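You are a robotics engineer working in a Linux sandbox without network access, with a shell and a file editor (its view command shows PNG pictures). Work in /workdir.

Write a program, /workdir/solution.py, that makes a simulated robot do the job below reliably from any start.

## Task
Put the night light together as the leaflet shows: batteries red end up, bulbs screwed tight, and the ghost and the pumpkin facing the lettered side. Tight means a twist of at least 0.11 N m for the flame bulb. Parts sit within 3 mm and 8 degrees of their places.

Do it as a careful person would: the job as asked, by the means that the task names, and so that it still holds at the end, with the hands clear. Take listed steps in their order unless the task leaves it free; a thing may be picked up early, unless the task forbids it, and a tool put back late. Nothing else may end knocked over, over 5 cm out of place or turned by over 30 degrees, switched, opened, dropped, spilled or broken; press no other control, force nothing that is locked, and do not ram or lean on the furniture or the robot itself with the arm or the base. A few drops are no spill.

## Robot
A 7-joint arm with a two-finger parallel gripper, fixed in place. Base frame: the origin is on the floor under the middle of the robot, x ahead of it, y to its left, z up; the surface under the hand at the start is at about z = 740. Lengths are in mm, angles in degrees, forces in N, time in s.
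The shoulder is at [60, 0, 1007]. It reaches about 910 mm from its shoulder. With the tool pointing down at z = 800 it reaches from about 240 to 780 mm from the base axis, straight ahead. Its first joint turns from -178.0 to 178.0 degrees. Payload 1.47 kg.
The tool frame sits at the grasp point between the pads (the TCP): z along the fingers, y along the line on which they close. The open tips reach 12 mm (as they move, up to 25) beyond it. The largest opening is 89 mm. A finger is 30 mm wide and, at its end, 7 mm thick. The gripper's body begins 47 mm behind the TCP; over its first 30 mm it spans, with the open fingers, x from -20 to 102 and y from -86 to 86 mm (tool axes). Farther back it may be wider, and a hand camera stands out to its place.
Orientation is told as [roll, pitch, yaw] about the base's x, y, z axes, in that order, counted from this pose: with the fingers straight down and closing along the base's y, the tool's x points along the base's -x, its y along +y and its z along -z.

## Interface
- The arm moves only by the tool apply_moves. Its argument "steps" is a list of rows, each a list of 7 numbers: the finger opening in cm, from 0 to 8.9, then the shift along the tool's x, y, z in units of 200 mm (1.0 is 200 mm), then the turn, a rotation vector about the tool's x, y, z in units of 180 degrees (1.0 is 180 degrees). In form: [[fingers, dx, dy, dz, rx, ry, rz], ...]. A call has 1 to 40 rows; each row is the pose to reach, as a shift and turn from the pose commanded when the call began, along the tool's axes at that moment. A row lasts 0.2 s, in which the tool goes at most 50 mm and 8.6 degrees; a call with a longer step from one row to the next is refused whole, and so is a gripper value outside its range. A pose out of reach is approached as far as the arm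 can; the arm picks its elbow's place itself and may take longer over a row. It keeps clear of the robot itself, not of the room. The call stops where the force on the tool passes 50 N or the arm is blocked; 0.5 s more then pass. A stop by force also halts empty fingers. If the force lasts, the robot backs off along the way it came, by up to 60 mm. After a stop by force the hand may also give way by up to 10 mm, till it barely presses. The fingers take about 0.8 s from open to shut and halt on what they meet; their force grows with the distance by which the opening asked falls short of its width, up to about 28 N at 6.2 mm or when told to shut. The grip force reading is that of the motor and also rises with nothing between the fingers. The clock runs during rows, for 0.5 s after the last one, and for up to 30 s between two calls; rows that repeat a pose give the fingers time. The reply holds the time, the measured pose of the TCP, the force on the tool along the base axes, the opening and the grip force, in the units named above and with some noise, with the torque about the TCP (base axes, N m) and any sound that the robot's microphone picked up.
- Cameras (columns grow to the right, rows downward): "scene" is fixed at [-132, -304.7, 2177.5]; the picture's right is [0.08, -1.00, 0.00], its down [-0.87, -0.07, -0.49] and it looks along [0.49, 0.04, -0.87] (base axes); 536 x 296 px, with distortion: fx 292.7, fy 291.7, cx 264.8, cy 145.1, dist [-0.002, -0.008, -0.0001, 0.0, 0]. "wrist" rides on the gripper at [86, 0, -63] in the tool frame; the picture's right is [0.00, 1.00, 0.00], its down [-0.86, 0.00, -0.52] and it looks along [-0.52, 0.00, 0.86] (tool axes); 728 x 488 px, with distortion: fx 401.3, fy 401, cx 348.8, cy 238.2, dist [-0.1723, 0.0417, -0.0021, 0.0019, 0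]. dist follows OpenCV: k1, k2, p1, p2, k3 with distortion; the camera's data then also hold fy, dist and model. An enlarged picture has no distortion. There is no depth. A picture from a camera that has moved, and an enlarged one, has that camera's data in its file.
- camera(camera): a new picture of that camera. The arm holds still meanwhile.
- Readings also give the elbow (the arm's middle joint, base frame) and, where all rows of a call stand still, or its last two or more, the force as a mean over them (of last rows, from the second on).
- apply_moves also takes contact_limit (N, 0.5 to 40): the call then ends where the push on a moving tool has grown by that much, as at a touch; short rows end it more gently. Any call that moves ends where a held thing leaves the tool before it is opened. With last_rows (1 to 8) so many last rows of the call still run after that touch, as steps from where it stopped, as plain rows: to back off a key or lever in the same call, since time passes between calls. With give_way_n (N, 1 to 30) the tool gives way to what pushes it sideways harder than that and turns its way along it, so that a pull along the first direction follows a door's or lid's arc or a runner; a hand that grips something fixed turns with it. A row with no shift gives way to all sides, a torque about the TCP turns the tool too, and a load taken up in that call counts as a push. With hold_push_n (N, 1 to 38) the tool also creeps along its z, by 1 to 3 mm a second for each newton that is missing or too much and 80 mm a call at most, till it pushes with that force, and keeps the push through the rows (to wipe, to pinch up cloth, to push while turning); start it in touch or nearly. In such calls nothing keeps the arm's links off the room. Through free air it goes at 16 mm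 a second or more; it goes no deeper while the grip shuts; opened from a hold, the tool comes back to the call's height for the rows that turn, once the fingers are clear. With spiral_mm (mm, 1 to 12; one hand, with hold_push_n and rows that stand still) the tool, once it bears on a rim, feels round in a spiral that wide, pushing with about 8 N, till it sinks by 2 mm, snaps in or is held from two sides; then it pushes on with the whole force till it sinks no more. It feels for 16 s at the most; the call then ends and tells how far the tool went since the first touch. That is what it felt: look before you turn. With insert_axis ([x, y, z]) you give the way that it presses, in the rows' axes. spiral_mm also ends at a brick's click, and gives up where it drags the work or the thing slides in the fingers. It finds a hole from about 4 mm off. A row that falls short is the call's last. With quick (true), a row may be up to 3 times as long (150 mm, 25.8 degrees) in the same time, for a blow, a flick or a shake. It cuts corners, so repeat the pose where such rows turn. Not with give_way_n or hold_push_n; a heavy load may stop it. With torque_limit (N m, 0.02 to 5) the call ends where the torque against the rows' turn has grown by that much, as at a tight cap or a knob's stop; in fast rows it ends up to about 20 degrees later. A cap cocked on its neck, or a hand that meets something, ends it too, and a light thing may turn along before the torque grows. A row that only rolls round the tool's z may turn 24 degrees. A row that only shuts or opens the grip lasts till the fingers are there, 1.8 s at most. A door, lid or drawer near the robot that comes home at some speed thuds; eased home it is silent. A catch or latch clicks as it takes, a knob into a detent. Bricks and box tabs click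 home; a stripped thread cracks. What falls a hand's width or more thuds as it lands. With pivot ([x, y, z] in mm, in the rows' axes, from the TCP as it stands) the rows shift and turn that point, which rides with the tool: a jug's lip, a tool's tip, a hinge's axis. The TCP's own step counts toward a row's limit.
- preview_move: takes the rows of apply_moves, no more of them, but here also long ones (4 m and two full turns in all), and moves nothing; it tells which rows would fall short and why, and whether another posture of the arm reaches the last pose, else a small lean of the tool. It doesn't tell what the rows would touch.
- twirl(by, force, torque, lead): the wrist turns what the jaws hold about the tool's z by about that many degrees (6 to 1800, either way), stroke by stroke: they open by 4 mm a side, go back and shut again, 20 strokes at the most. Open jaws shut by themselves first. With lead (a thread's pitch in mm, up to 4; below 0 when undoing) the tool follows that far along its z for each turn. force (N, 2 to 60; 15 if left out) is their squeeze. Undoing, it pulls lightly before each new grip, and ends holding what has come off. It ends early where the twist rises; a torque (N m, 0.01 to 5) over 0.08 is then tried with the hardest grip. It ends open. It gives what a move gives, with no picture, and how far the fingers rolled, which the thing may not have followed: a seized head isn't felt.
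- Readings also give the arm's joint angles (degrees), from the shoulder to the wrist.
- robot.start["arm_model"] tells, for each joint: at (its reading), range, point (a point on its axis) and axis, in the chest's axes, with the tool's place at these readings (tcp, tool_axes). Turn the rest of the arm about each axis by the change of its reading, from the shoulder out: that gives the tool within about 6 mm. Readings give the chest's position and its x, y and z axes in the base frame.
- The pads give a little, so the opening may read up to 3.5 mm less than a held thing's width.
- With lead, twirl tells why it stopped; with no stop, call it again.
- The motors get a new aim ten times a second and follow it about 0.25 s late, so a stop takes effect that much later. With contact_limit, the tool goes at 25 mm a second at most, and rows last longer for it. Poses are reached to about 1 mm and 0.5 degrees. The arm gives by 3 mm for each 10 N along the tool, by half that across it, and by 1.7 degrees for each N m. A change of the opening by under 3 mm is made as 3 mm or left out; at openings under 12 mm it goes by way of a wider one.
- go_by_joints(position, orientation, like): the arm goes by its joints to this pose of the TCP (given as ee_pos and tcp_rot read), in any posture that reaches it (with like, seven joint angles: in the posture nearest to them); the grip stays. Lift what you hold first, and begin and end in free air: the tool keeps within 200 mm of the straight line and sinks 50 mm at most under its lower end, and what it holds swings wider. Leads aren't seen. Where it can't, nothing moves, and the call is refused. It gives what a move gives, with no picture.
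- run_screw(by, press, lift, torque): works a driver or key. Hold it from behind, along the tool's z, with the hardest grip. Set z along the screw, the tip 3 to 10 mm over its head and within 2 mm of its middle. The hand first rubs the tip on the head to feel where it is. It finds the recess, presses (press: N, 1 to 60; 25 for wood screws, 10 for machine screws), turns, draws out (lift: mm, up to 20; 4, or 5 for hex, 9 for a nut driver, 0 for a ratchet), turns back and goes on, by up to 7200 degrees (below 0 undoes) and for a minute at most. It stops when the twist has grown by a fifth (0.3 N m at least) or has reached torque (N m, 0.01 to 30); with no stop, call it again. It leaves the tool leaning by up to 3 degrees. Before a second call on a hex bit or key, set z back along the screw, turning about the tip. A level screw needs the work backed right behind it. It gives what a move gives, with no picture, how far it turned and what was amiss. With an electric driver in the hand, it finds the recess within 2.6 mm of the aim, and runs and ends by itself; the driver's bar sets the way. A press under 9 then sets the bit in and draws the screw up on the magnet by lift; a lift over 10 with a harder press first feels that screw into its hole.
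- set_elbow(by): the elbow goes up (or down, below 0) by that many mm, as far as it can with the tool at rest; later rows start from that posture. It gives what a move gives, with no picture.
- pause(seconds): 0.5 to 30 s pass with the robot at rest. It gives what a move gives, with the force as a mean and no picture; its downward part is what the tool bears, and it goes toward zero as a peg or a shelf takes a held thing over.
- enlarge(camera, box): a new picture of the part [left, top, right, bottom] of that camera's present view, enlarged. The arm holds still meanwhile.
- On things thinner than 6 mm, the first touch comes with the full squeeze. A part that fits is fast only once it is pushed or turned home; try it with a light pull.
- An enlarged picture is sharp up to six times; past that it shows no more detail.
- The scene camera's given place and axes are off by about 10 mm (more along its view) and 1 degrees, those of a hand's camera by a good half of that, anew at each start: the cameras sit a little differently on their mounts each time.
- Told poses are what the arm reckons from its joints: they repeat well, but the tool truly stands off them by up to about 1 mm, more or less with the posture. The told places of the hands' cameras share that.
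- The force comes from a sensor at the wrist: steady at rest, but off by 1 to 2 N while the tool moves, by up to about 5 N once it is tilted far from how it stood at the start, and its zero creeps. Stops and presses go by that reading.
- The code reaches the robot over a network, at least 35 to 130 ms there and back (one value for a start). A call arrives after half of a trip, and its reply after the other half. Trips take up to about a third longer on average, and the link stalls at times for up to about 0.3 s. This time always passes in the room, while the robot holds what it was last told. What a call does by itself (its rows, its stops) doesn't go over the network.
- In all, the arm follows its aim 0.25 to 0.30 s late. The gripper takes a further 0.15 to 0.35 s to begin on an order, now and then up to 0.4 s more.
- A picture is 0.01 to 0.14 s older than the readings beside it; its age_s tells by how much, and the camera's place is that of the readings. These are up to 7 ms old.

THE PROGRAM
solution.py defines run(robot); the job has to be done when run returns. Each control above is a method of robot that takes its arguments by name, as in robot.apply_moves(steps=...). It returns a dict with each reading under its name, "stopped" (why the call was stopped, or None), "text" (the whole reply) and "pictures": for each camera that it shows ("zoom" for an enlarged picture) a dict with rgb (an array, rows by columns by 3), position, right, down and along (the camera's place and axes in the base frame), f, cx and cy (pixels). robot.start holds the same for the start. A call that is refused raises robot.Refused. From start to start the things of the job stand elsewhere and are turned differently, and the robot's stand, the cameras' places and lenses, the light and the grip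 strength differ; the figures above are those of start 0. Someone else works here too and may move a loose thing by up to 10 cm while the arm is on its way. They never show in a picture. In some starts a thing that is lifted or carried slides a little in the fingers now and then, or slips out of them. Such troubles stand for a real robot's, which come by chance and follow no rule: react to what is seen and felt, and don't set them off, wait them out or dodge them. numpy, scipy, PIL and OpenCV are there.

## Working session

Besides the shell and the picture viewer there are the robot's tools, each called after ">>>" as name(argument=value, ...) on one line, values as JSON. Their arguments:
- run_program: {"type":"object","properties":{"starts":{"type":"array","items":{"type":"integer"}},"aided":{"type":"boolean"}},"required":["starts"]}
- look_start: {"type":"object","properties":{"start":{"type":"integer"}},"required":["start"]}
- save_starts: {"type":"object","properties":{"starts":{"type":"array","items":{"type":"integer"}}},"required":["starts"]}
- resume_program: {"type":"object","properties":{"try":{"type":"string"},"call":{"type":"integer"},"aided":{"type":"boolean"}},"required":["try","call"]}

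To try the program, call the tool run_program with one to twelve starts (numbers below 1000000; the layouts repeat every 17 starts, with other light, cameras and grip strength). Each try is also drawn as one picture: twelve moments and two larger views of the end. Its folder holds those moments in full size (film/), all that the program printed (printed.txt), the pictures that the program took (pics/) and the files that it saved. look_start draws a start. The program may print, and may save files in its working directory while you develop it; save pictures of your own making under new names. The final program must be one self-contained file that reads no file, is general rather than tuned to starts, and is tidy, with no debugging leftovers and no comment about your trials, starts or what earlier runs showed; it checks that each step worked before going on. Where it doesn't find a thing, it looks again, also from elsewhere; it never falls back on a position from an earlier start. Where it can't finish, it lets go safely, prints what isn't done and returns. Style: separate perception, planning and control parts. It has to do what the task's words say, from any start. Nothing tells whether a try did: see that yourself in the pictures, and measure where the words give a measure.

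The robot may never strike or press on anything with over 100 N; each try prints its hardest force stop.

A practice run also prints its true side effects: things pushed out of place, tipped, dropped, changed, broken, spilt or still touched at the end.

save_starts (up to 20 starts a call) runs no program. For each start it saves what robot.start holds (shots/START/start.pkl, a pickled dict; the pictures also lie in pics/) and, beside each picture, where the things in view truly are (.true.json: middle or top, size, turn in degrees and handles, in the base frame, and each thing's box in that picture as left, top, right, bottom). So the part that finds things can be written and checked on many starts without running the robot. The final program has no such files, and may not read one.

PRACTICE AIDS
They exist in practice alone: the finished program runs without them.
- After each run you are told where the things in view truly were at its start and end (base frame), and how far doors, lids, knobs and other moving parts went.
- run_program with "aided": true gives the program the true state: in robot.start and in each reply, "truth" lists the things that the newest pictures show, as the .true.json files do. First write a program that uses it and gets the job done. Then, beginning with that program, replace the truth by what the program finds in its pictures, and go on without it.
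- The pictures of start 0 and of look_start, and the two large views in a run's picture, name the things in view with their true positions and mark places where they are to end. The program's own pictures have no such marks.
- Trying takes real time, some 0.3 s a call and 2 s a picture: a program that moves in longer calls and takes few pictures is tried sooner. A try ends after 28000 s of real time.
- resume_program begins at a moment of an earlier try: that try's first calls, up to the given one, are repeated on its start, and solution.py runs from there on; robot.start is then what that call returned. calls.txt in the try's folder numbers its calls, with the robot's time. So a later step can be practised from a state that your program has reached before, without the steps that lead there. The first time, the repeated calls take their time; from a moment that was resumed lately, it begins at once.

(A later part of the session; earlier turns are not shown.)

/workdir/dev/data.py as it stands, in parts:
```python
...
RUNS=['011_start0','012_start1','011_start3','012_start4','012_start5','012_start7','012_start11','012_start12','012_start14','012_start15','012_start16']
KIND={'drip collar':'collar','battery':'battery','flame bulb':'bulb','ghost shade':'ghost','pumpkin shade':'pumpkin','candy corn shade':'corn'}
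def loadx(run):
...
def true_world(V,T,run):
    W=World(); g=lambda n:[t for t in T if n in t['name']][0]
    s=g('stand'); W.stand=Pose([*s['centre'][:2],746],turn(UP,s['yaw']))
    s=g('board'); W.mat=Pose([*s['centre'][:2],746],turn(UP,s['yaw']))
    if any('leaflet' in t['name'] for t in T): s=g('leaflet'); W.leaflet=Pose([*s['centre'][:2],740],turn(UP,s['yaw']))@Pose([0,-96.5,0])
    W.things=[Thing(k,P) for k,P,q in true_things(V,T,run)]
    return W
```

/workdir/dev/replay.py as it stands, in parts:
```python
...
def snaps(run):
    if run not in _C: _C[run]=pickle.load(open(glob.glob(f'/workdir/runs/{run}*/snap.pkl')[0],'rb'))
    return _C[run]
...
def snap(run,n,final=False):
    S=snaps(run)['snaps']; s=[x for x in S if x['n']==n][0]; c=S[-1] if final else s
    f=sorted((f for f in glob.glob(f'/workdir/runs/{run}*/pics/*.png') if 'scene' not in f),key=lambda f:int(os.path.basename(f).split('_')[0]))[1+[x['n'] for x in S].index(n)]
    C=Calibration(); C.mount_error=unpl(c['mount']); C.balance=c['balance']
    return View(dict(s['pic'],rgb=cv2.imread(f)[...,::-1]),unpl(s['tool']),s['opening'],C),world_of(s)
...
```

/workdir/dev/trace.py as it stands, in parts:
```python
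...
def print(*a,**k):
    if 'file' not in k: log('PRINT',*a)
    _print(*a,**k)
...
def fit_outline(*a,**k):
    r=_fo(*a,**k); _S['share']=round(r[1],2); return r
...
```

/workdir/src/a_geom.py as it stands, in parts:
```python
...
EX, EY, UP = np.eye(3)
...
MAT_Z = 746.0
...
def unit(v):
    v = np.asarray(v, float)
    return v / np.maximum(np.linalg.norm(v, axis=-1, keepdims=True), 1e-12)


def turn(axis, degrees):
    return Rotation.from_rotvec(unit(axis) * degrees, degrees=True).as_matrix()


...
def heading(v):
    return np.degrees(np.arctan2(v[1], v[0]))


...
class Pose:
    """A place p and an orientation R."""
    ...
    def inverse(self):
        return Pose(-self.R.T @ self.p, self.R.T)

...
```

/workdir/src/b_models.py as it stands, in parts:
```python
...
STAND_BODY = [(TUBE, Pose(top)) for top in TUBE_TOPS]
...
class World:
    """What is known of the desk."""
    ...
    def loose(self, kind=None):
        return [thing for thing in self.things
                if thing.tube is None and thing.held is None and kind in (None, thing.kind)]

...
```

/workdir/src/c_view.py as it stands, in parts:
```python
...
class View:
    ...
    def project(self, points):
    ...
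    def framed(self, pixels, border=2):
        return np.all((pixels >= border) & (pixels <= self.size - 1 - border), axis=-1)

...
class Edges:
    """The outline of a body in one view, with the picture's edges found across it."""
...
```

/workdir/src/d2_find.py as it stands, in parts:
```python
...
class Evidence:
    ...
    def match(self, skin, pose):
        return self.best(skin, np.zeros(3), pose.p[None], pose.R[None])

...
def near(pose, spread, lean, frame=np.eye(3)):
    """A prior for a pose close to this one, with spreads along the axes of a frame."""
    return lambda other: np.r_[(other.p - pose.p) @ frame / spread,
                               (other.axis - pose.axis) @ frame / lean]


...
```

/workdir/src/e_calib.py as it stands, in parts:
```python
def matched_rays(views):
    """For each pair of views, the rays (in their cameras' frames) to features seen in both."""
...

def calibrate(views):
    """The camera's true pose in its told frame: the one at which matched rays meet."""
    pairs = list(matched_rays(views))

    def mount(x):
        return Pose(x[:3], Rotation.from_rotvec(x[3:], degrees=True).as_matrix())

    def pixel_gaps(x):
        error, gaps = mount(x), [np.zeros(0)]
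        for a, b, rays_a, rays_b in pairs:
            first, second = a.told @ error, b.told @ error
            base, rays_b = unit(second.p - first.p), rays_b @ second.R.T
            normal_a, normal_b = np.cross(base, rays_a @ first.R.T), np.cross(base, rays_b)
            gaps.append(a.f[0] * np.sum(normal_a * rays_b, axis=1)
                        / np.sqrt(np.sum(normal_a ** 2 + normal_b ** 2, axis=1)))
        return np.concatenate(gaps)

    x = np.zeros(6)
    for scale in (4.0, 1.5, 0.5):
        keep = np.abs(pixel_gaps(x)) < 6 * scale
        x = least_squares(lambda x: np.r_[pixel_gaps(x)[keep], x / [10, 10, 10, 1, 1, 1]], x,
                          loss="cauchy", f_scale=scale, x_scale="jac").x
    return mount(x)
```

```bash
cd /workdir; python3 - <<'E'
s=open('/workdir/src/e_calib.py').read()
i=s.index('def calibrate')
s=s[:i]+'''def small_pose(x):
    return Pose(x[:3], Rotation.from_rotvec(x[3:6], degrees=True).as_matrix())


def ray_gaps(pairs, mount_error):
    """By how many pixels the matched rays pass each other."""
    gaps = [np.zeros(0)]
    for a, b, rays_a, rays_b in pairs:
        first, second = a.told @ mount_error, b.told @ mount_error
        base, rays_b = unit(second.p - first.p), rays_b @ second.R.T
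        normal_a, normal_b = np.cross(base, rays_a @ first.R.T), np.cross(base, rays_b)
        gaps.append(a.f[0] * np.sum(normal_a * rays_b, axis=1)
                    / np.sqrt(np.sum(normal_a ** 2 + normal_b ** 2, axis=1)))
    return np.concatenate(gaps)


def calibrate(views, world):
    """Finds how the camera sits on its mount, and refines the pose of the stand with it.

    The rays to matched features have to meet, and the tubes, whose height is known,
    have to fit their outlines. Returns the share of these that found an edge.
    """
    pairs, calibration, stand = list(matched_rays(views)), views[0].calibration, world.stand
    x = np.zeros(9)

    def stand_at(x):
        return Pose([*(stand.p[:2] + x[6:8]), MAT_Z], turn(UP, heading(stand.R[:, 0]) + x[8]))

    def feature_misfit(x, scale):
        gaps = ray_gaps(pairs, small_pose(x)) / scale
        softened = np.sign(gaps) * np.sqrt(np.log1p(gaps ** 2))
        return np.r_[softened * np.sqrt(FW / (len(gaps) + FW)), x / [6, 6, 6, 1, 1, 1, 20, 20, 10]]

    def apparent(x, view):
        return view.camera @ (view.told @ small_pose(x)).inverse() @ stand_at(x)

    def outline_misfit(x, targets):
        return np.concatenate([weight * np.sum((apparent(x, view)(e.points) - target) * e.across, 1)
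                               for view, e, target, weight in targets])

    x = least_squares(feature_misfit, x, args=(3.0,), x_scale="jac").x
    for span in (12.0, 7.0, 4.0, 2.0, 1.2):
        calibration.mount_error = small_pose(x)
        edges = [(view, Edges(view, STAND_BODY, stand_at(x), (), 1.3 * span)) for view in views]
        edges = [(view, e) for view, e in edges if len(e.points)]
        for spread in span * np.array([1, 0.7, 0.5, 0.35]) if edges else ():
            targets = []
            for view, e in edges:
                gaps, weight = e.match(apparent(x, view), spread)
                weight *= OW / (len(gaps) + OW) / (0.4 ** 2 + e.pixel ** 2 + 0.1 * spread ** 2)
                targets.append((view, e, apparent(x, view)(e.points) + gaps[:, None] * e.across,
                                np.sqrt(weight)))
            x = least_squares(lambda x: np.r_[feature_misfit(x, 1.0), outline_misfit(x, targets)],
                              x, x_scale="jac", max_nfev=4).x
    calibration.mount_error, world.stand = small_pose(x), stand_at(x)
    return fit_outline(views, STAND_BODY, world.stand, near(world.stand, 0.1, 0.001), spans=(1.5,))[1]


FW, OW = 100, 100
'''
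open('/workdir/src/e_calib.py','w').write(s)
E
cat > dev/t_cal.py <<'E'
exec(open('/workdir/dev/data.py').read()); exec(open('/workdir/dev/replay.py').read().split('\n',1)[1])
import time
LAY={int(r.split('start')[1]):r for r in RUNS}
def dataset(r):
    if r in RUNS:
        V,T,E=loadx(r); vs=[v for t,v,k in V if t in('find','survey','cal')]; tests=[(v,KIND[k['t']['name']],np.array(k['t']['centre'])) for t,v,k in V if t=='close' and k['t']['name'] in KIND]
        TW=true_world(V,T,r); tests=[(v,min(TW.loose(k),key=lambda t:np.linalg.norm(t.middle-c)),c) for v,k,c in tests]
        return vs,tests,TW,E
    n=int(r.split('start')[1])%17; V,T,_=loadx(LAY[n]); TW=true_world(V,T,LAY[n]); S=snaps(r); n0=S['states'][0]['n']
    allv=[(s['n'],snap(r,s['n'],True)) for s in S['snaps']]; C=allv[0][1][0].calibration; E=C.mount_error
    for _,(v,W) in allv: v.calibration=C
    tests=[]
    for k,(v,W) in allv:
        if k>n0 and W.load is None:
            for t in TW.things:
                if np.linalg.norm(v.eye-t.middle)<230 and v.framed(v.project(t.middle),60) and any(np.linalg.norm(x.middle-t.middle)<12 for x in W.loose(t.kind)):
                    tests.append((v,t,min((np.array(x['centre']) for x in T),key=lambda c:np.linalg.norm(c-t.middle))))
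    return [v for k,(v,W) in allv if k<=n0],tests,TW,E
def score(tests):
    e=[]
    for v,t,c in tests:
        P,q=fit_outline([v],t.body,t.pose,near(t.pose,8.,.01),spans=(8,4,2,1))
        if q>.7: e.append(P(t.shape.middle)-c)
    e=np.array(e); return 'n%d z%.1f rms%.1f'%(len(e),np.median(e[:,2]),np.sqrt(np.median((e**2).sum(1))))
ALL=['015_start4','015_start14','015_start11','015_start1']+RUNS
for r in ALL[int(sys.argv[1])::2]:
    vs,tests,TW,E=dataset(r); C=vs[0].calibration; o=[r,'old',score(tests)]
    for FW,OW in eval(sys.argv[2]):
        W=World(); W.mat=TW.mat; W.stand=TW.stand@Pose([5,-6,0],turn(UP,1.5)); C.mount_error=Pose(); t0=time.time(); q=calibrate(vs,W)
        o+=['|',FW,OW,'q%.2f'%q,C.mount_error.p.round(1),score(tests),(W.stand.p-TW.stand.p)[:2].round(1)]
    print(*o,'%.0fs'%(time.time()-t0),flush=True)
E
export OMP_NUM_THREADS=1 OPENBLAS_NUM_THREADS=1; A="[(100,100),(10,100)]"; (python3 dev/t_cal.py 0 $A > /tmp/p0 2>&1 & python3 dev/t_cal.py 1 $A > /tmp/p1 2>&1; wait); cat /tmp/p0 /tmp/p1
```

```text
015_start4 old n40 z6.5 rms7.2 | 100 100 q0.85 [0.5 3.5 3.1] n41 z1.9 rms3.1 [ 1.5 -0.2] | 10 100 q0.85 [0.4 2.9 3.3] n40 z1.5 rms2.9 [ 1.5 -0.2] 12s
015_start11 old n12 z1.2 rms1.9 | 100 100 q0.98 [ 2.1 -3.5  7.5] n12 z1.0 rms1.7 [-0.8  0.2] | 10 100 q0.98 [ 2.  -3.5  7.5] n12 z1.0 rms1.7 [-0.9  0.2] 9s
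011_start0 old n6 z2.0 rms2.6 | 100 100 q0.94 [-2.6 -1.2  3.3] n6 z1.0 rms2.0 [0.9 0.9] | 10 100 q0.95 [-2.5 -1.2  3.3] n6 z0.9 rms1.9 [0.9 0.9] 8s
011_start3 old n5 z2.1 rms2.2 | 100 100 q0.96 [ 0.   1.2 -8.2] n5 z1.7 rms1.9 [ 0.8 -0.8] | 10 100 q0.96 [ 0.   1.2 -8.2] n5 z1.7 rms1.9 [ 0.8 -0.8] 8s
012_start5 old n5 z1.5 rms2.2 | 100 100 q0.98 [-1.9  1.4  6.7] n5 z1.0 rms1.9 [0.1 1.2] | 10 100 q0.98 [-2.   1.2  6.7] n5 z0.9 rms1.8 [0.1 1.2] 7s
012_start11 old n6 z1.4 rms1.9 | 100 100 q0.98 [ 2.3 -3.6  7.6] n6 z0.9 rms1.6 [-0.8  0.2] | 10 100 q0.98 [ 2.3 -3.6  7.6] n6 z1.0 rms1.6 [-0.8  0.2] 8s
012_start14 old n6 z-0.1 rms2.0 | 100 100 q0.92 [ 2.9  3.9 -0.9] n6 z0.6 rms2.0 [-1.4  1.7] | 10 100 q0.92 [ 2.9  3.8 -1. ] n6 z0.6 rms2.0 [-1.4  1.7] 9s
012_start16 old n6 z2.1 rms2.6 | 100 100 q0.98 [  1.9   4.2 -11.1] n6 z1.4 rms2.0 [-1.3  0.4] | 10 100 q0.98 [  1.9   4.  -11.1] n6 z1.3 rms2.0 [-1.3  0.4] 9s
015_start14 old n19 z0.3 rms2.5 | 100 100 q0.90 [ 3.   3.8 -0.7] n19 z0.3 rms2.5 [-1.4  1.9] | 10 100 q0.90 [ 3.   3.8 -0.7] n19 z0.3 rms2.5 [-1.4  1.9] 15s
Traceback (most recent call last):
  File "/workdir/dev/t_cal.py", line 27, in <module>
    vs,tests,TW,E=dataset(r); C=vs[0].calibration; o=[r,'old',score(tests)]
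                                                              ~~~~~^^^^^^^
  File "/workdir/dev/t_cal.py", line 24, in score
    e=np.array(e); return 'n%d z%.1f rms%.1f'%(len(e),np.median(e[:,2]),np.sqrt(np.median((e**2).sum(1))))
                                                                ~^^^^^
IndexError: too many indices for array: array is 1-dimensional, but 2 were indexed
```

```bash
cd /workdir; ls -la . src dev; wc -l src/*.py; cat dev/mk.sh; cat dev/sub.py
```

```text
.:
total 144
drwxr-xr-x  9 agent agent   4096 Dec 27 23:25 .
drwxr-xr-x 22 root  root    4096 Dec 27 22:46 ..
drwxr-xr-x  2 agent agent   4096 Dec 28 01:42 __pycache__
drwxr-xr-x  2 agent agent   4096 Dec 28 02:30 dev
drwxr-xr-x  2 agent agent   4096 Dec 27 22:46 pics
drwxr-xr-x 28 agent agent   4096 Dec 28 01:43 runs
drwxr-xr-x 36 agent agent   4096 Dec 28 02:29 shots
-rw-r--r--  1 agent agent 108636 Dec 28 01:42 solution.py
drwxr-xr-x  2 agent agent   4096 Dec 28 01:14 src
drwxr-xr-x  3 agent agent   4096 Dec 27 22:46 start0

dev:
total 124
drwxr-xr-x 2 agent agent 4096 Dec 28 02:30 .
drwxr-xr-x 9 agent agent 4096 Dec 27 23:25 ..
-rw-r--r-- 1 agent agent 2473 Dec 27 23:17 ba.py
-rw-r--r-- 1 agent agent 4841 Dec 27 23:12 base.py
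-rw-r--r-- 1 agent agent 2426 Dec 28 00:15 data.py
-rw-r--r-- 1 agent agent  598 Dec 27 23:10 e1.py
-rw-r--r-- 1 agent agent 1148 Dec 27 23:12 e2.py
-rw-r--r-- 1 agent agent  906 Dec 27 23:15 e3.py
-rw-r--r-- 1 agent agent 1238 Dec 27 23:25 e4.py
-rw-r--r-- 1 agent agent 3727 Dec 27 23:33 e5.py
-rw-r--r-- 1 agent agent 3018 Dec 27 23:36 e5lib.py
-rw-r--r-- 1 agent agent 1052 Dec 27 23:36 e6.py
-rw-r--r-- 1 agent agent 1892 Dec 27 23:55 e7.py
-rw-r--r-- 1 agent agent 2279 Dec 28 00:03 e8.py
-rw-r--r-- 1 agent agent  967 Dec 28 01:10 e9.py
-rw-r--r-- 1 agent agent 2229 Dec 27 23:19 fit0.py
-rw-r--r-- 1 agent agent 1554 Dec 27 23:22 fit1.py
-rw-r--r-- 1 agent agent 4150 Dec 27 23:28 fit2.py
-rwxr-xr-x 1 agent agent   92 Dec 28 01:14 mk.sh
-rw-r--r-- 1 agent agent  410 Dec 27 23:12 mont.py
-rw-r--r-- 1 agent agent 1341 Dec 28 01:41 replay.py
-rw-r--r-- 1 agent agent  155 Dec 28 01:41 sub.py
-rw-r--r-- 1 agent agent 2037 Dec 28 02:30 t_cal.py
-rw-r--r-- 1 agent agent 1158 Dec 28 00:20 t_find.py
-rw-r--r-- 1 agent agent 2125 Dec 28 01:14 t_plan.py
-rw-r--r-- 1 agent agent 1388 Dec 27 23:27 tools.py
-rw-r--r-- 1 agent agent 5132 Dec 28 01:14 trace.py
-rw-r--r-- 1 agent agent 1967 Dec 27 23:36 xlib.py

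src:
total 140
drwxr-xr-x 2 agent agent  4096 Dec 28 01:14 .
drwxr-xr-x 9 agent agent  4096 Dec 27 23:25 ..
-rw-r--r-- 1 agent agent  8338 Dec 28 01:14 a_geom.py
-rw-r--r-- 1 agent agent 10092 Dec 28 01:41 b_models.py
-rw-r--r-- 1 agent agent 11563 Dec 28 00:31 c_view.py
-rw-r--r-- 1 agent agent  2053 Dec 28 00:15 d1_mat.py
-rw-r--r-- 1 agent agent 18291 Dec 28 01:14 d2_find.py
-rw-r--r-- 1 agent agent  3877 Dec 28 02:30 e_calib.py
-rw-r--r-- 1 agent agent  3370 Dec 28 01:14 f_kin.py
-rw-r--r-- 1 agent agent  8216 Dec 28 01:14 g_plan.py
-rw-r--r-- 1 agent agent 12790 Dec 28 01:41 h_grasp.py
-rw-r--r-- 1 agent agent  4776 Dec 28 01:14 k_hand.py
-rw-r--r-- 1 agent agent  3460 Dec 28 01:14 l_mover.py
-rw-r--r-- 1 agent agent  6054 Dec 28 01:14 m_scout.py
-rw-r--r-- 1 agent agent 12440 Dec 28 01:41 n_job.py
   212 src/a_geom.py
   219 src/b_models.py
   240 src/c_view.py
    48 src/d1_mat.py
   386 src/d2_find.py
    76 src/e_calib.py
    63 src/f_kin.py
   154 src/g_plan.py
   248 src/h_grasp.py
   117 src/k_hand.py
    84 src/l_mover.py
   142 src/m_scout.py
   266 src/n_job.py
  2255 total
#!/bin/bash
cd /workdir; cat src/*.py "$@" > solution.py; python3 -m py_compile solution.py
def sub(f,a,b,n=1):
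    f='/workdir/src/'+f; s=open(f).read(); assert s.count(a)>=1,(f,a); open(f,'w').write(s.replace(a,b) if n==0 else s.replace(a,b,n))
```

```bash
cd /workdir; cat src/a_geom.py src/b_models.py src/c_view.py
```

```text
"""Assembles the night light: drip collars, batteries, flame bulbs, shades.

Parts: geometry and models, perception, planning, control, the job.
Lengths are in mm and angles in degrees, in the robot's base frame.
"""
from functools import cache, cached_property
from itertools import product
from typing import NamedTuple

import cv2
import numpy as np
from scipy.ndimage import gaussian_filter1d, map_coordinates
from scipy.optimize import least_squares
from scipy.spatial.transform import Rotation

# =============================================================================
# Geometry and models
# =============================================================================

EX, EY, UP = np.eye(3)
TOOL_DOWN = np.diag([-1.0, 1.0, -1.0])

DESK_Z = 740.0
MAT_Z = 746.0
MAT_HALF = np.array([430.0, 160.0])


def unit(v):
    v = np.asarray(v, float)
    return v / np.maximum(np.linalg.norm(v, axis=-1, keepdims=True), 1e-12)


def turn(axis, degrees):
    return Rotation.from_rotvec(unit(axis) * degrees, degrees=True).as_matrix()


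def turn_vector(R):
    return Rotation.from_matrix(R).as_rotvec(degrees=True)


def angle_between(a, b):
    return np.degrees(np.arccos(np.clip(np.sum(unit(a) * unit(b), axis=-1), -1, 1)))


def heading(v):
    return np.degrees(np.arctan2(v[1], v[0]))


def level(degrees):
    return np.array([np.cos(np.radians(degrees)), np.sin(np.radians(degrees)), 0.0])


def wrap(degrees):
    return (degrees + 180.0) % 360.0 - 180.0


def swing(a, b):
    """The least rotation that takes direction a to direction b."""
    axis = np.cross(a, b)
    if np.linalg.norm(axis) < 1e-9:
        axis = np.cross(a, EY if abs(a[1]) < 0.9 else EX)
    return turn(axis, angle_between(a, b))


def box_distance(points, low, high):
    q = np.maximum(np.asarray(low) - points, points - np.asarray(high))
    return np.linalg.norm(np.maximum(q, 0), axis=-1) + np.minimum(q.max(axis=-1), 0)


def grid_points(xs, ys, zs):
    return np.stack(np.meshgrid(xs, ys, zs, indexing="ij"), -1).reshape(-1, 3)


def _ring(angles):
    return np.stack([np.cos(angles), np.sin(angles), np.zeros(len(angles))], 1)


class Pose:
    """A place p and an orientation R."""

    def __init__(self, p=(0, 0, 0), R=None):
        self.p = np.array(p, float)
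        self.R = np.eye(3) if R is None else np.array(R, float)

    def __matmul__(self, other):
        return Pose(self.p + self.R @ other.p, self.R @ other.R)

    def __call__(self, points):
        return np.asarray(points, float) @ self.R.T + self.p

    def local(self, points):
        return (np.asarray(points, float) - self.p) @ self.R

    def inverse(self):
        return Pose(-self.R.T @ self.p, self.R.T)

    def shifted(self, by):
        return Pose(self.p + by, self.R)

    def turned(self, R, about):
        return Pose(about + R @ (self.p - about), R @ self.R)

    def upright(self):
        return Pose(self.p, swing(self.axis, UP) @ self.R)

    def close_to(self, other, distance, degrees):
        return (np.linalg.norm(other.p - self.p) < distance
                and np.linalg.norm(turn_vector(self.R.T @ other.R)) < degrees)

    @property
    def axis(self):
        return self.R[:, 2]


class Shape:
    """A solid of revolution about z.

    The profile runs counter-clockwise through (radius, height, paint, rim): the paint
    is that of the band up to the next corner; a rim shows as a line from any side.
    """

    CELL, MARGIN = 0.25, 6.0

    def __init__(self, *profile):
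        self.corners = np.array([row[:2] for row in profile], float)
        self.paints = [row[2] for row in profile]
        self.rims = [len(row) > 3 for row in profile]
        self.bands = np.roll(self.corners, -1, axis=0) - self.corners
        self.normals = unit(self.bands[:, ::-1] * [1, -1])
        self.radius = self.corners[:, 0].max()
        self.low, self.height = self.corners[:, 1].min(), self.corners[:, 1].max()
        self.middle = np.array([0, 0, (self.low + self.height) / 2])
        self.reach = np.hypot(self.corners[:, 0], self.corners[:, 1] - self.middle[2]).max()
        self.cloud = self.surface(4.0)[0]

    def rest_height(self, tilt):
        """The height of the middle over a surface on which the shape lies at this tilt."""
        down = [np.sin(np.radians(tilt)), -np.cos(np.radians(tilt))]
        return ((self.corners - [0, self.middle[2]]) @ down).max()

    def side_radius(self, heights):
        rising = [i for i, band in enumerate(self.bands) if band[1] > 0 and self.paints[i]]
        side = self.corners[rising[0]:rising[-1] + 2]
        return np.interp(heights, side[:, 1], side[:, 0])

    @cached_property
    def _field(self):
        r = np.arange(0, self.radius + self.MARGIN, self.CELL)
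        h = np.arange(self.low - self.MARGIN, self.height + self.MARGIN, self.CELL)
        grid = np.stack(np.meshgrid(r, h, indexing="ij"), -1)
        nearest = np.full(grid.shape[:2], np.inf)
        inside = np.zeros(grid.shape[:2], bool)
        for corner, band in zip(self.corners, self.bands):
            if corner[0] == 0 and band[0] == 0:
                continue
            d = grid - corner
            t = np.clip(d @ band / (band @ band), 0, 1)
            nearest = np.minimum(nearest, np.linalg.norm(d - t[..., None] * band, axis=-1))
            if band[1]:
                t = (d[..., 1] + 1e-6) / band[1]
                inside ^= (t >= 0) & (t < 1) & (d[..., 0] < t * band[0])
        return np.where(inside, -nearest, nearest)

    def distance(self, points):
        """Signed distance of points (in the shape's frame) from the surface."""
        at = np.stack([np.hypot(points[..., 0], points[..., 1]),
                       points[..., 2] - self.low + self.MARGIN]) / self.CELL
        top = np.reshape(self._field.shape, (2,) + (1,) * (at.ndim - 1)) - 1
        kept = np.clip(at, 0, top)
        near = map_coordinates(self._field, kept, order=1, mode="nearest")
        beyond = np.linalg.norm(at - kept, axis=0) * self.CELL
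        return np.where(beyond > 0, np.hypot(near + 0.7 * beyond, 0.7 * beyond), near)

    def surface(self, spacing):
        """Points spread over the surface, with their normals and paints."""
        points, normals, paints = [], [], []
        for corner, band, normal, paint in zip(self.corners, self.bands, self.normals,
                                               self.paints):
            count = max(1, round(np.linalg.norm(band) / spacing))
            for t in (np.arange(count) + 0.5) / count if paint else ():
                r, h = corner + t * band
                n = max(3, round(2 * np.pi * r / spacing))
                ring = _ring((np.arange(n) + t) * 2 * np.pi / n)
                points.append(r * ring + h * UP)
                normals.append(normal[0] * ring + normal[1] * UP)
                paints += [paint] * n
        return np.vstack(points), np.vstack(normals), np.array(paints)

    def outline(self, eye, spacing):
        """Points and tangents of the rims and contours for an eye in the shape's frame."""
        points, tangents = [], []
        for i, ((r, h), band, normal) in enumerate(zip(self.corners, self.bands, self.normals)):
            if r > 0 and (self.paints[i] or self.paints[i - 1]):
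                n = max(8, round(2 * np.pi * r / spacing))
                ring = _ring(np.arange(n) * 2 * np.pi / n)
                sight = np.stack([ring @ eye - r, np.full(n, eye[2] - h)], 1)
                keep = self.rims[i] | ((sight @ normal > 0) != (sight @ self.normals[i - 1] > 0))
                points.append(r * ring[keep] + h * UP)
                tangents.append(np.cross(UP, ring[keep]))
            if not self.paints[i] or normal[0] < 0.05:
                continue
            cosine = (r - normal[1] * (eye[2] - h) / normal[0]) / max(np.hypot(*eye[:2]), 1e-6)
            if abs(cosine) < 1:
                n = max(1, round(np.linalg.norm(band) / spacing))
                along = (r, h) + ((np.arange(n) + 0.5) / n)[:, None] * band
                sides = np.arctan2(eye[1], eye[0]) + np.arccos(cosine) * np.array([-1, 1])
                for out in _ring(sides):
                    points.append(along[:, :1] * out + along[:, 1:] * UP)
                    tangents.append(np.tile(unit(band[0] * out + band[1] * UP), (n, 1)))
        return np.vstack(points), np.vstack(tangents)


RIM = True
SHAPES = {
    "collar": Shape((11.74, 0, "gold", RIM), (22, 0, "gold"), (26.95, 3.7, "gold"),
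                    (26.95, 4.1, "gold"), (22, 1.5, "gold"), (16.45, 1.5, "gold"),
                    (16.45, 16.6, "gold"), (15.5, 17.4, "gold"), (11.74, 17.4, "gold", RIM)),
    "battery": Shape((0, 0, "white"), (6.3, 0, "white"), (6.97, 0.7, "blue", RIM),
                     (6.97, 38.5, "red", RIM), (6.97, 47.9, "white", RIM), (6.5, 48.7, "white"),
                     (2.5, 48.7, None), (2.5, 50, None), (0, 50, None)),
    "bulb": Shape((0, 20, None), (12.6, 20, None), (12.6, 0, "white", RIM),
                  (15.15, 0, "white", RIM), (15.47, 2, "white"), (15.47, 21.2, "white"),
                  (14.7, 23.8, "white"), (8.5, 23.8, "white"), (8.5, 34, "white", RIM),
                  (6.1, 34, "gold"), (7.95, 40.9, "gold"), (6.65, 48, "gold"),
                  (0.8, 59.7, "gold"), (0, 59.7, None)),
    "ghost": Shape((0, 40, None), (10, 40, None), (10, 0, "white", RIM), (22, 0, "white"),
                   (23.3, 1, "white"), (22.3, 21.2, "white"), (20.9, 39.4, "white"),
                   (17.2, 50.6, "white"), (11.25, 56.8, "white"), (5.7, 59.4, "white"),
                   (0, 60, None)),
    "pumpkin": Shape((0, 40, None), (10, 40, None), (10, 0, "orange", RIM), (18, 0, "orange"),
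                     (24.7, 8.5, "orange"), (26.9, 20.4, "orange"), (25.2, 33.7, "orange"),
                     (22.1, 39.7, "orange"), (12, 46, "orange"), (3.8, 46, "green"),
                     (2.9, 55.6, "green"), (0, 55.6, None)),
    "corn": Shape((0, 40, None), (10, 40, None), (10, 0, "gold", RIM), (22, 0, "gold"),
                  (23.5, 1.4, "gold"), (24, 16.2, "orange", RIM), (20.4, 30.6, "orange"),
                  (16, 42.7, "white", RIM), (10.7, 54.4, "white"), (4, 61.6, "white"),
                  (0, 61.6, None)),
    "cup": Shape((0, 0, None), (14, 0, "wood", RIM), (14, 16, "wood", RIM),
                 (7.7, 16, None, RIM), (7.7, 1, None), (0, 1, None)),
}


class Kind(NamedTuple):
    count: int
    paint: str  # the paint by which it is spotted
    rests: tuple  # the tilts at which it comes to rest
    width: float = 0.0  # between the pads
    band: tuple = ()  # lowest, best and highest height at which the pads hold it
    heights: tuple = ()  # of its foot over the tube's top: entering, engaged, let go, seated


KINDS = {
    "collar": Kind(3, "gold", (0, 180), 33, (3, 12, 17), (0, -20, -61.8, -61.8)),
    "battery": Kind(3, "blue", (0, 90, 180), 14, (2, 42, 48), (0, -18, -43, -43)),
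    "bulb": Kind(3, "white", (0, 90, 110), 31, (2, 13, 21), (6, -3.5, -6, -12)),
    "ghost": Kind(1, "white", (0, 94), 46, (10, 19, 28), (48, 18.5, 12.2, 12.2)),
    "pumpkin": Kind(1, "orange", (0, 90, 150), 53, (12, 19, 27), (48, 18.5, 12.2, 12.2)),
    "corn": Kind(1, "orange", (0, 105), 48, (5, 12, 19), (48, 18.5, 12.2, 12.2)),
    "cup": Kind(3, "wood", (0,)),
}

THREAD_PITCH = 2.0
TIGHTENING_TORQUE = 0.2  # N m, with a good margin over the 0.11 that is asked for

# The dark marks on one half of each face, as polygons of (degrees from the middle, height).
_OVAL = _ring(np.radians(np.arange(0, 360, 20)))[:, :2]
FACES = {
    "ghost": [(19.7, 32.7) + _OVAL * (9.8, 5.7), (0, 18.3) + _OVAL * (11, 5.9)],
    "pumpkin": [np.array([(8, 27), (36, 27), (19.5, 37.6)]),
                np.array([(0, 22.3), (15.5, 18.9), (38.5, 22.2), (19, 9.8), (0, 12.4)])],
}

TUBE = Shape((0, -61.8, None), (11.2, -61.8, "white", RIM), (11.2, -2.0, "white"),
             (10.1, 0, "white"), (8.6, 0, None, RIM), (8.6, -46, None), (0, -46, None))
POST = Shape((0, -30, None), (14, -30, "dark"), (19.5, -20, "dark"), (16, 0, "dark"), (0, 0, None))
STAND_HALF, STAND_THICKNESS = np.array([125.0, 45.0]), 20.0
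# In the stand's frame the lettered side is -y; the tubes run from left to right as seen from it.
TUBE_TOPS = np.array([[-80, 0, 102.0], [0, 0, 127.0], [80, 0, 102.0]])
BATS = np.array([[-40, -27, STAND_THICKNESS], [40, -27, STAND_THICKNESS]])
STAND_BODY = [(TUBE, Pose(top)) for top in TUBE_TOPS]

# The leaflet's frame lies in the middle of its foot, with y away from the reader.
LEAFLET_HALF_WIDTH, LEAFLET_TOP = 210.0, np.array([0.0, 140.0, 265.0])


def tip_depth(opening):
    """How far the finger tips stand beyond the TCP at this opening."""
    return np.sqrt(55.0 ** 2 - (opening / 2 - 9.0) ** 2) - 30.0


def finger_boxes(opening):
    """The fingers as boxes (low and high corner) in the tool frame."""
    tip, inner = tip_depth(opening), opening / 2
    boxes = []
    for half_width, thick, start, end in ((15, 7, 0, 45), (12, 13, 11, 45), (17, 24, 40, 60)):
        for y in ((inner, inner + thick), (-inner - thick, -inner)):
            boxes.append(((-half_width, y[0], tip - end), (half_width, y[1], tip - start)))
    return boxes


def hand_boxes(opening):
    """Fingers, links, palm, body, camera, its bar and the box behind, grown by safety margins."""
    inner, wide = max(opening / 2, 12), max(opening / 2 + 42, 62)
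    links = max(tip_depth(opening) - 57, -40)
    rest = [((-20, inner, -95), (20, wide, links)), ((-20, -wide, -95), (20, -inner, links)),
            ((-20, -wide, -95), (20, wide, -45)), ((-38, -54, -250), (38, 54, -75)),
            ((68, -16, -88), (103, 16, -46)), ((30, -10, -125), (85, 10, -62)),
            ((-70, -20, -135), (-30, 20, -77))]
    boxes = np.array(finger_boxes(opening) + rest, float)
    margins = np.array([0, 0, 0.5, 0.5, 1, 1, 1, 1, 1, 3, 2, 2, 3])[:, None]
    return boxes[:, 0] - margins, boxes[:, 1] + margins


class Thing:
    """A part, or a cup of the mat. A face looks along -y of the pose."""

    def __init__(self, kind, pose):
        self.kind, self.shape, self.pose = kind, SHAPES[kind], pose
        self.tube = None  # the tube that it was put on
        self.held = None  # its pose in the tool's frame, while the hand holds it
        self.face_known = kind not in FACES
        self.tight = kind != "bulb"
        self.checked = False  # seen to sit in its place
        self.parked = False  # put down on the mat for a better grasp
        self.misses = 0

    @property
    def middle(self):
        return self.pose(self.shape.middle)

    @property
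    def tilt(self):
        return angle_between(self.pose.axis, UP)

    @property
    def body(self):
        return [(self.shape, Pose())]

    @property
    def cloud(self):
        return self.pose(self.shape.cloud)


class World:
    """What is known of the desk."""

    def __init__(self):
        self.mat = self.stand = self.leaflet = None
        self.things = []
        self.losses = []  # where things were last seen that have to be found again

    def lose(self, thing):
        self.things.remove(thing)
        self.losses.append(thing.middle)

    @property
    def load(self):
        return next((thing for thing in self.things if thing.held is not None), None)

    def loose(self, kind=None):
        return [thing for thing in self.things
                if thing.tube is None and thing.held is None and kind in (None, thing.kind)]

    def on_tube(self, tube, kind=None):
        return [thing for thing in self.things if thing.tube == tube and kind in (None, thing.kind)]

    def perched(self, thing):
        """Whether a thing sits well above the desk, as on a tube."""
        return (thing.cloud[:, 2] - self.support(thing.cloud)).min() > 12

    def tube_top(self, tube):
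        return self.stand @ Pose(TUBE_TOPS[tube])

    def missing(self, kind):
        return KINDS[kind].count - sum(thing.kind == kind for thing in self.things)

    def move_stand(self, pose):
        """Gives the stand a new pose; what sits on it goes along."""
        for thing in self.things:
            if thing.tube is not None:
                thing.pose = pose @ self.stand.inverse() @ thing.pose
        self.stand = pose

    def near_mat(self, points, margin):
        return np.all(np.abs(self.mat.local(points)[..., :2]) < MAT_HALF + margin, axis=-1)

    def support(self, points, slack=0.0):
        """The height of the desk, the mat or the stand's plate under these points."""
        if self.mat is None:
            return np.full(np.shape(points)[:-1], MAT_Z)
        height = np.where(self.near_mat(points, slack), MAT_Z, DESK_Z)
        if self.stand is not None:
            on_plate = plate_distance(self.stand.local(points)) < slack
            height = np.where(on_plate, MAT_Z + STAND_THICKNESS, height)
        return height

    def solids(self, without=()):
        solids = [(thing.shape, thing.pose) for thing in self.things
                  if thing not in without and thing.held is None]
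        if self.stand is not None:
            solids += [(TUBE, self.stand @ Pose(top)) for top in TUBE_TOPS]
            solids += [(POST, self.stand @ Pose(top + TUBE.low * UP)) for top in TUBE_TOPS]
        return solids

    def obstacles(self, without=()):
        """Points on everything that stands on the desk."""
        clouds = [np.zeros((0, 3))]
        clouds += [pose(shape.cloud) for shape, pose in self.solids(without)]
        if self.stand is not None:
            clouds.append(self.stand(plate_points(4.0)))
        if self.leaflet is not None:
            clouds.append(self.leaflet(leaflet_points(10.0, margin=2.0)))
        return np.vstack(clouds)


def plate_distance(points):
    """The level distance of points (in the stand's frame) from the rounded plate."""
    return box_distance(points[..., :2], 25 - STAND_HALF, STAND_HALF - 25) - 25


def plate_points(spacing):
    xs, ys = (np.linspace(-half, half, round(2 * half / spacing) + 1) for half in STAND_HALF)
    points = grid_points(xs, ys, [STAND_THICKNESS])
    return points[plate_distance(points) < 0.1]


def leaflet_points(spacing, margin=0.0):
    half, length = LEAFLET_HALF_WIDTH + margin, np.linalg.norm(LEAFLET_TOP) + margin
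    sheet = grid_points(np.linspace(-half, half, round(2 * half / spacing) + 1),
                        np.linspace(0, length, round(length / spacing) + 1), [0])
    return sheet[:, :1] * EX + sheet[:, 1:2] * unit(LEAFLET_TOP) - margin * EY
# =============================================================================
# Perception
# =============================================================================

# Mean and spread of log(red / green), log(green / blue) and log(brightness) for each paint,
# with the white balance that gives the mat its own colour.
MAT_COLOUR = np.array([140.0, 155.0, 128.0])
PAINTS = {
    "mat": ((-0.10, 0.17, 5.0), (0.022, 0.025, 0.35)),
    "wood": ((0.22, 0.37, 4.9), (0.04, 0.06, 0.35)),
    "white": ((0.05, 0.14, 5.25), (0.035, 0.05, 0.3)),
    "gold": ((0.27, 0.92, 4.4), (0.10, 0.23, 0.55)),
    "orange": ((0.58, 0.92, 4.65), (0.07, 0.22, 0.3)),
    "blue": ((-0.16, -0.28, 4.1), (0.12, 0.12, 0.35)),
    "red": ((0.75, 0.13, 4.45), (0.2, 0.13, 0.3)),
    "green": ((-0.05, 0.62, 4.15), (0.1, 0.13, 0.3)),
    "dark": ((0.03, 0.02, 3.9), (0.05, 0.06, 0.4)),
}
LAYERS = list(PAINTS) + ["print"]


def paint_layers(rgb, balance):
    """For each pixel, how likely it shows each paint; 'print' is all but mat and wood."""
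    r, g, b = np.log(cv2.GaussianBlur(rgb * balance.astype(np.float32), (0, 0), 0.7) + 15).T
    colour = [(r - g).T, (g - b).T, ((r + g + b) / 3).T]
    likely = [(1 + sum(((c - m) / s) ** 2 for c, m, s in zip(colour, mean, spread)) / 5) ** -4
              / float(np.prod(spread)) for mean, spread in PAINTS.values()]
    total = sum(likely) + 1.0
    layers = [each / total for each in likely]
    return np.stack(layers + [1 - layers[0] - layers[1]])


class Calibration:
    """How the wrist camera truly sits on its mount, and how it renders colours."""

    def __init__(self):
        self.mount_error = Pose()
        self.balance = np.ones(3)


class View:
    """A picture of the wrist camera."""

    def __init__(self, picture, tool, opening, calibration):
        self.rgb = np.ascontiguousarray(picture["rgb"])
        self.size = np.array(self.rgb.shape[1::-1])
        self.f = np.array([picture["f"], picture.get("fy", picture["f"])])
        self.centre = np.array([picture["cx"], picture["cy"]])
        self.dist = np.array(picture.get("dist", np.zeros(5)), float)
        axes = np.array([picture["right"], picture["down"], picture["along"]]).T
        self.told = Pose(picture["position"], Rotation.from_matrix(axes).as_matrix())
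        self.tool, self.opening, self.calibration = tool, opening, calibration

    @property
    def camera(self):
        return self.told @ self.calibration.mount_error

    @property
    def eye(self):
        return self.camera.p

    def project(self, points):
        q = self.camera.local(points)
        depth = np.maximum(q[..., 2], 1e-3)
        x, y = np.clip(q[..., 0] / depth, -1.6, 1.6), np.clip(q[..., 1] / depth, -1.6, 1.6)
        k1, k2, p1, p2 = self.dist[:4]
        r2 = x * x + y * y
        radial = 1 + k1 * r2 + k2 * r2 * r2
        return np.stack([x * radial + 2 * p1 * x * y + p2 * (r2 + 2 * x * x),
                         y * radial + 2 * p2 * x * y + p1 * (r2 + 2 * y * y)],
                        -1) * self.f + self.centre

    def directions(self, pixels):
        """Unit rays through these pixels, in the camera's frame."""
        K = np.array([[self.f[0], 0, self.centre[0]], [0, self.f[1], self.centre[1]], [0, 0, 1]])
        flat = cv2.undistortPointsIter(np.asarray(pixels, float).reshape(-1, 1, 2), K, self.dist,
                                       None, None, (cv2.TERM_CRITERIA_COUNT, 20, 0))[:, 0]
        return unit(np.c_[flat, np.ones(len(flat))])

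    def on_level(self, pixels, z):
        """Where the rays through these pixels meet the height z."""
        rays = self.directions(pixels) @ self.camera.R.T
        return self.eye + rays * ((z - self.eye[2]) / np.minimum(rays[:, 2], -1e-3))[:, None]

    def framed(self, pixels, border=2):
        return np.all((pixels >= border) & (pixels <= self.size - 1 - border), axis=-1)

    def behind_fingers(self, points, margin=1.0):
        eye = self.tool.local(self.eye)
        rays = self.tool.local(points) - eye
        rays = np.where(np.abs(rays) < 1e-9, 1e-9, rays)
        hidden = np.zeros(rays.shape[:-1], bool)
        for low, high in finger_boxes(self.opening):
            t1 = (np.array(low) - margin - eye) / rays
            t2 = (np.array(high) + margin - eye) / rays
            enter, leave = np.minimum(t1, t2).max(-1), np.maximum(t1, t2).min(-1)
            hidden |= (enter < leave) & (enter < 1) & (leave > 0)
        return hidden

    def sees(self, points, solids=(), margin=1.0):
        """Which points lie in the picture, hidden neither by the fingers nor by these solids."""
        seen = self.framed(self.project(points)) & ~self.behind_fingers(points, margin)
        rays = unit(self.eye - points)
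        for shape, pose in solids:
            to_middle = pose(shape.middle) - points
            along = np.sum(to_middle * rays, axis=1)
            near = seen & (along > -shape.reach) & (
                np.sum(to_middle ** 2, axis=1) - along ** 2 < shape.reach ** 2)
            if near.any():
                first = np.maximum(along[near] - shape.reach, 0.5)[:, None]
                t = first + (along[near, None] + shape.reach - first) * np.linspace(0, 1, 50) ** 1.3
                march = points[near, None] + t[..., None] * rays[near, None]
                seen[near] = shape.distance(pose.local(march)).min(axis=1) > -0.12
        return seen

    def silhouette(self, clouds, margin):
        """A mask of the pixels that these convex clouds cover, grown by a margin in mm."""
        mask = np.zeros(self.rgb.shape[:2], np.uint8)
        for cloud in clouds:
            q = self.camera.local(cloud)
            shown = (q[:, 2] > 5) & (np.abs(q[:, :2]).max(axis=1) < 1.6 * q[:, 2])
            if shown.sum() > 2:
                hull = cv2.convexHull(self.project(cloud[shown]).round().astype(np.int32))
                cv2.fillConvexPoly(mask, hull, 1)
                width = 2 * margin * self.f[0] / np.median(q[shown, 2])
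                cv2.polylines(mask, [hull], True, 1, int(np.clip(width, 1, 200)))
        return mask > 0

    @cached_property
    def finger_mask(self):
        corners = grid_points(*[np.linspace(0, 1, 4)] * 3)
        return self.silhouette([self.tool(low + corners * np.subtract(high, low))
                                for low, high in finger_boxes(self.opening)], 1.0)

    @cached_property
    def contrast(self):
        """Brightness and two colour differences."""
        mix = np.array([[0.33, 0.33, 0.33], [1.2, -1.2, 0], [0.5, 0.5, -1.0]], np.float32)
        return cv2.GaussianBlur(self.rgb.astype(np.float32) @ mix.T, (0, 0), 0.8)

    @cached_property
    def paints(self):
        return paint_layers(self.rgb, self.calibration.balance)

    def paint(self, *names):
        return sum(self.paints[LAYERS.index(name)] for name in names)


def sample(image, pixels):
    at = pixels.astype(np.float32)
    return cv2.remap(image, at[..., 0], at[..., 1], cv2.INTER_LINEAR,
                     borderMode=cv2.BORDER_REPLICATE)


class Edges:
    """The outline of a body in one view, with the picture's edges found across it."""

    def __init__(self, view, body, pose, others, span):
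        solids = [(shape, pose @ place) for shape, place in body]
        pixel = np.linalg.norm(solids[0][1].p - view.eye) / view.f[0]
        points, tangents = [], []
        for shape, place in solids:
            p, t = shape.outline(place.local(view.eye), max(1.0, 2 * pixel))
            points.append(place(p))
            tangents.append(t @ place.R.T)
        points, tangents = np.vstack(points), np.vstack(tangents)
        across = np.cross(unit(points - view.eye), tangents)
        keep = np.linalg.norm(across, axis=1) > 0.15
        keep[keep] = view.sees(points[keep], solids + list(others))
        self.pixel, self.eye = pixel, view.eye
        self.start, self.across = points[keep], unit(across[keep])
        self.points = pose.local(self.start)
        self.offsets = self.strength = np.zeros((0, 1))
        if keep.any():
            paints = {paint for shape, _ in body for paint in shape.paints if paint in PAINTS}
            self._search(view, tangents[keep], span, view.paint(*paints))

    def _search(self, view, tangents, span, own_paint):
        step = max(0.7 * self.pixel, span / 40)
        offsets = np.arange(-np.ceil(span / step) - 2, np.ceil(span / step) + 3) * step
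        line = self.start[:, None] + offsets[:, None] * self.across[:, None]
        side = max(0.3, self.pixel) * tangents[:, None]
        colour = sum(sample(view.contrast, view.project(line + k * side)) for k in (-1, 0, 1)) / 3
        slope = np.linalg.norm(colour[:, 2:] - colour[:, :-2], axis=2)
        before, here, after = slope[:, :-2], slope[:, 1:-1], slope[:, 2:]
        peak = (here >= before) & (here > after) & (here > 4.0)
        peak &= view.framed(view.project(line[:, 2:-2]))
        shift = 0.5 * (before - after) / np.minimum(before - 2 * here + after, -1e-6)
        self.offsets = offsets[2:-2] + step * np.clip(shift, -0.5, 0.5)
        aside = 2.5 * step * self.across[:, None]
        own = np.maximum(*(sample(own_paint, view.project(line[:, 2:-2] + k * aside))
                           for k in (-1, 1)))
        self.strength = np.where(peak, here / (here + 25.0) * np.minimum(0.15 + 1.2 * own, 1), 0.0)

    def match(self, pose, spread):
        """Each outline point's gap to its likeliest edge, and how much that counts."""
        moved = np.sum((pose(self.points) - self.start) * self.across, axis=1)
        gaps = self.offsets - moved[:, None]
        weight = self.strength / (1 + (gaps / max(spread, 0.7 * self.pixel)) ** 2) ** 2
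        rows, best = np.arange(len(gaps)), weight.argmax(axis=1)
        return gaps[rows, best], weight[rows, best]


def fit_outline(views, body, pose, prior, others=(), spans=(4.0, 2.0, 1.0)):
    """Moves a body, a list of (shape, place), until its outline lies on the views' edges.

    prior(pose) gives misfits, in standard deviations, with what else is known.
    Returns the pose and the share of the outline that found an edge.
    """
    middle = np.mean([place(shape.middle) for shape, place in body], axis=0)
    round_body = all(np.hypot(*place.p[:2]) < 5 for _, place in body)

    def nudged(base, d):
        return base.turned(Rotation.from_rotvec(d[3:]).as_matrix(), base(middle)).shifted(d[:3])

    for span in spans:
        edges = [Edges(view, body, pose, others, 1.3 * span) for view in views]
        edges = [e for e in edges if len(e.points)]
        if not edges:
            return pose, 0.0
        for spread in span * np.array([1, 0.8, 0.6, 0.45, 0.35, 0.28, 0.25]):
            misfit = prior(pose)
            J = np.stack([(prior(nudged(pose, d)) - misfit) / 1e-4 for d in 1e-4 * np.eye(6)], 1)
            H = J.T @ J + np.diag([0.05, 0.05, 0.05, 30, 30, 30])
            H[3:, 3:] += 1e9 * round_body * np.outer(pose.axis, pose.axis)
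            g = -J.T @ misfit
            for e in edges:
                gaps, weight = e.match(pose, spread)
                J = np.c_[e.across, np.cross(pose(e.points) - pose(middle), e.across)]
                weight = weight / (0.25 ** 2 + e.pixel ** 2 + 0.2 * spread ** 2)
                H += J.T @ (J * weight[:, None])
                g += J.T @ (weight * gaps)
            pose = nudged(pose, np.linalg.solve(H, g))
    found = []
    for e in edges:
        gaps, weight = e.match(pose, 0.4)
        found.append((np.abs(gaps) < max(0.45, e.pixel)) & (weight > 0.05))
    return pose, float(np.concatenate(found).mean())
```

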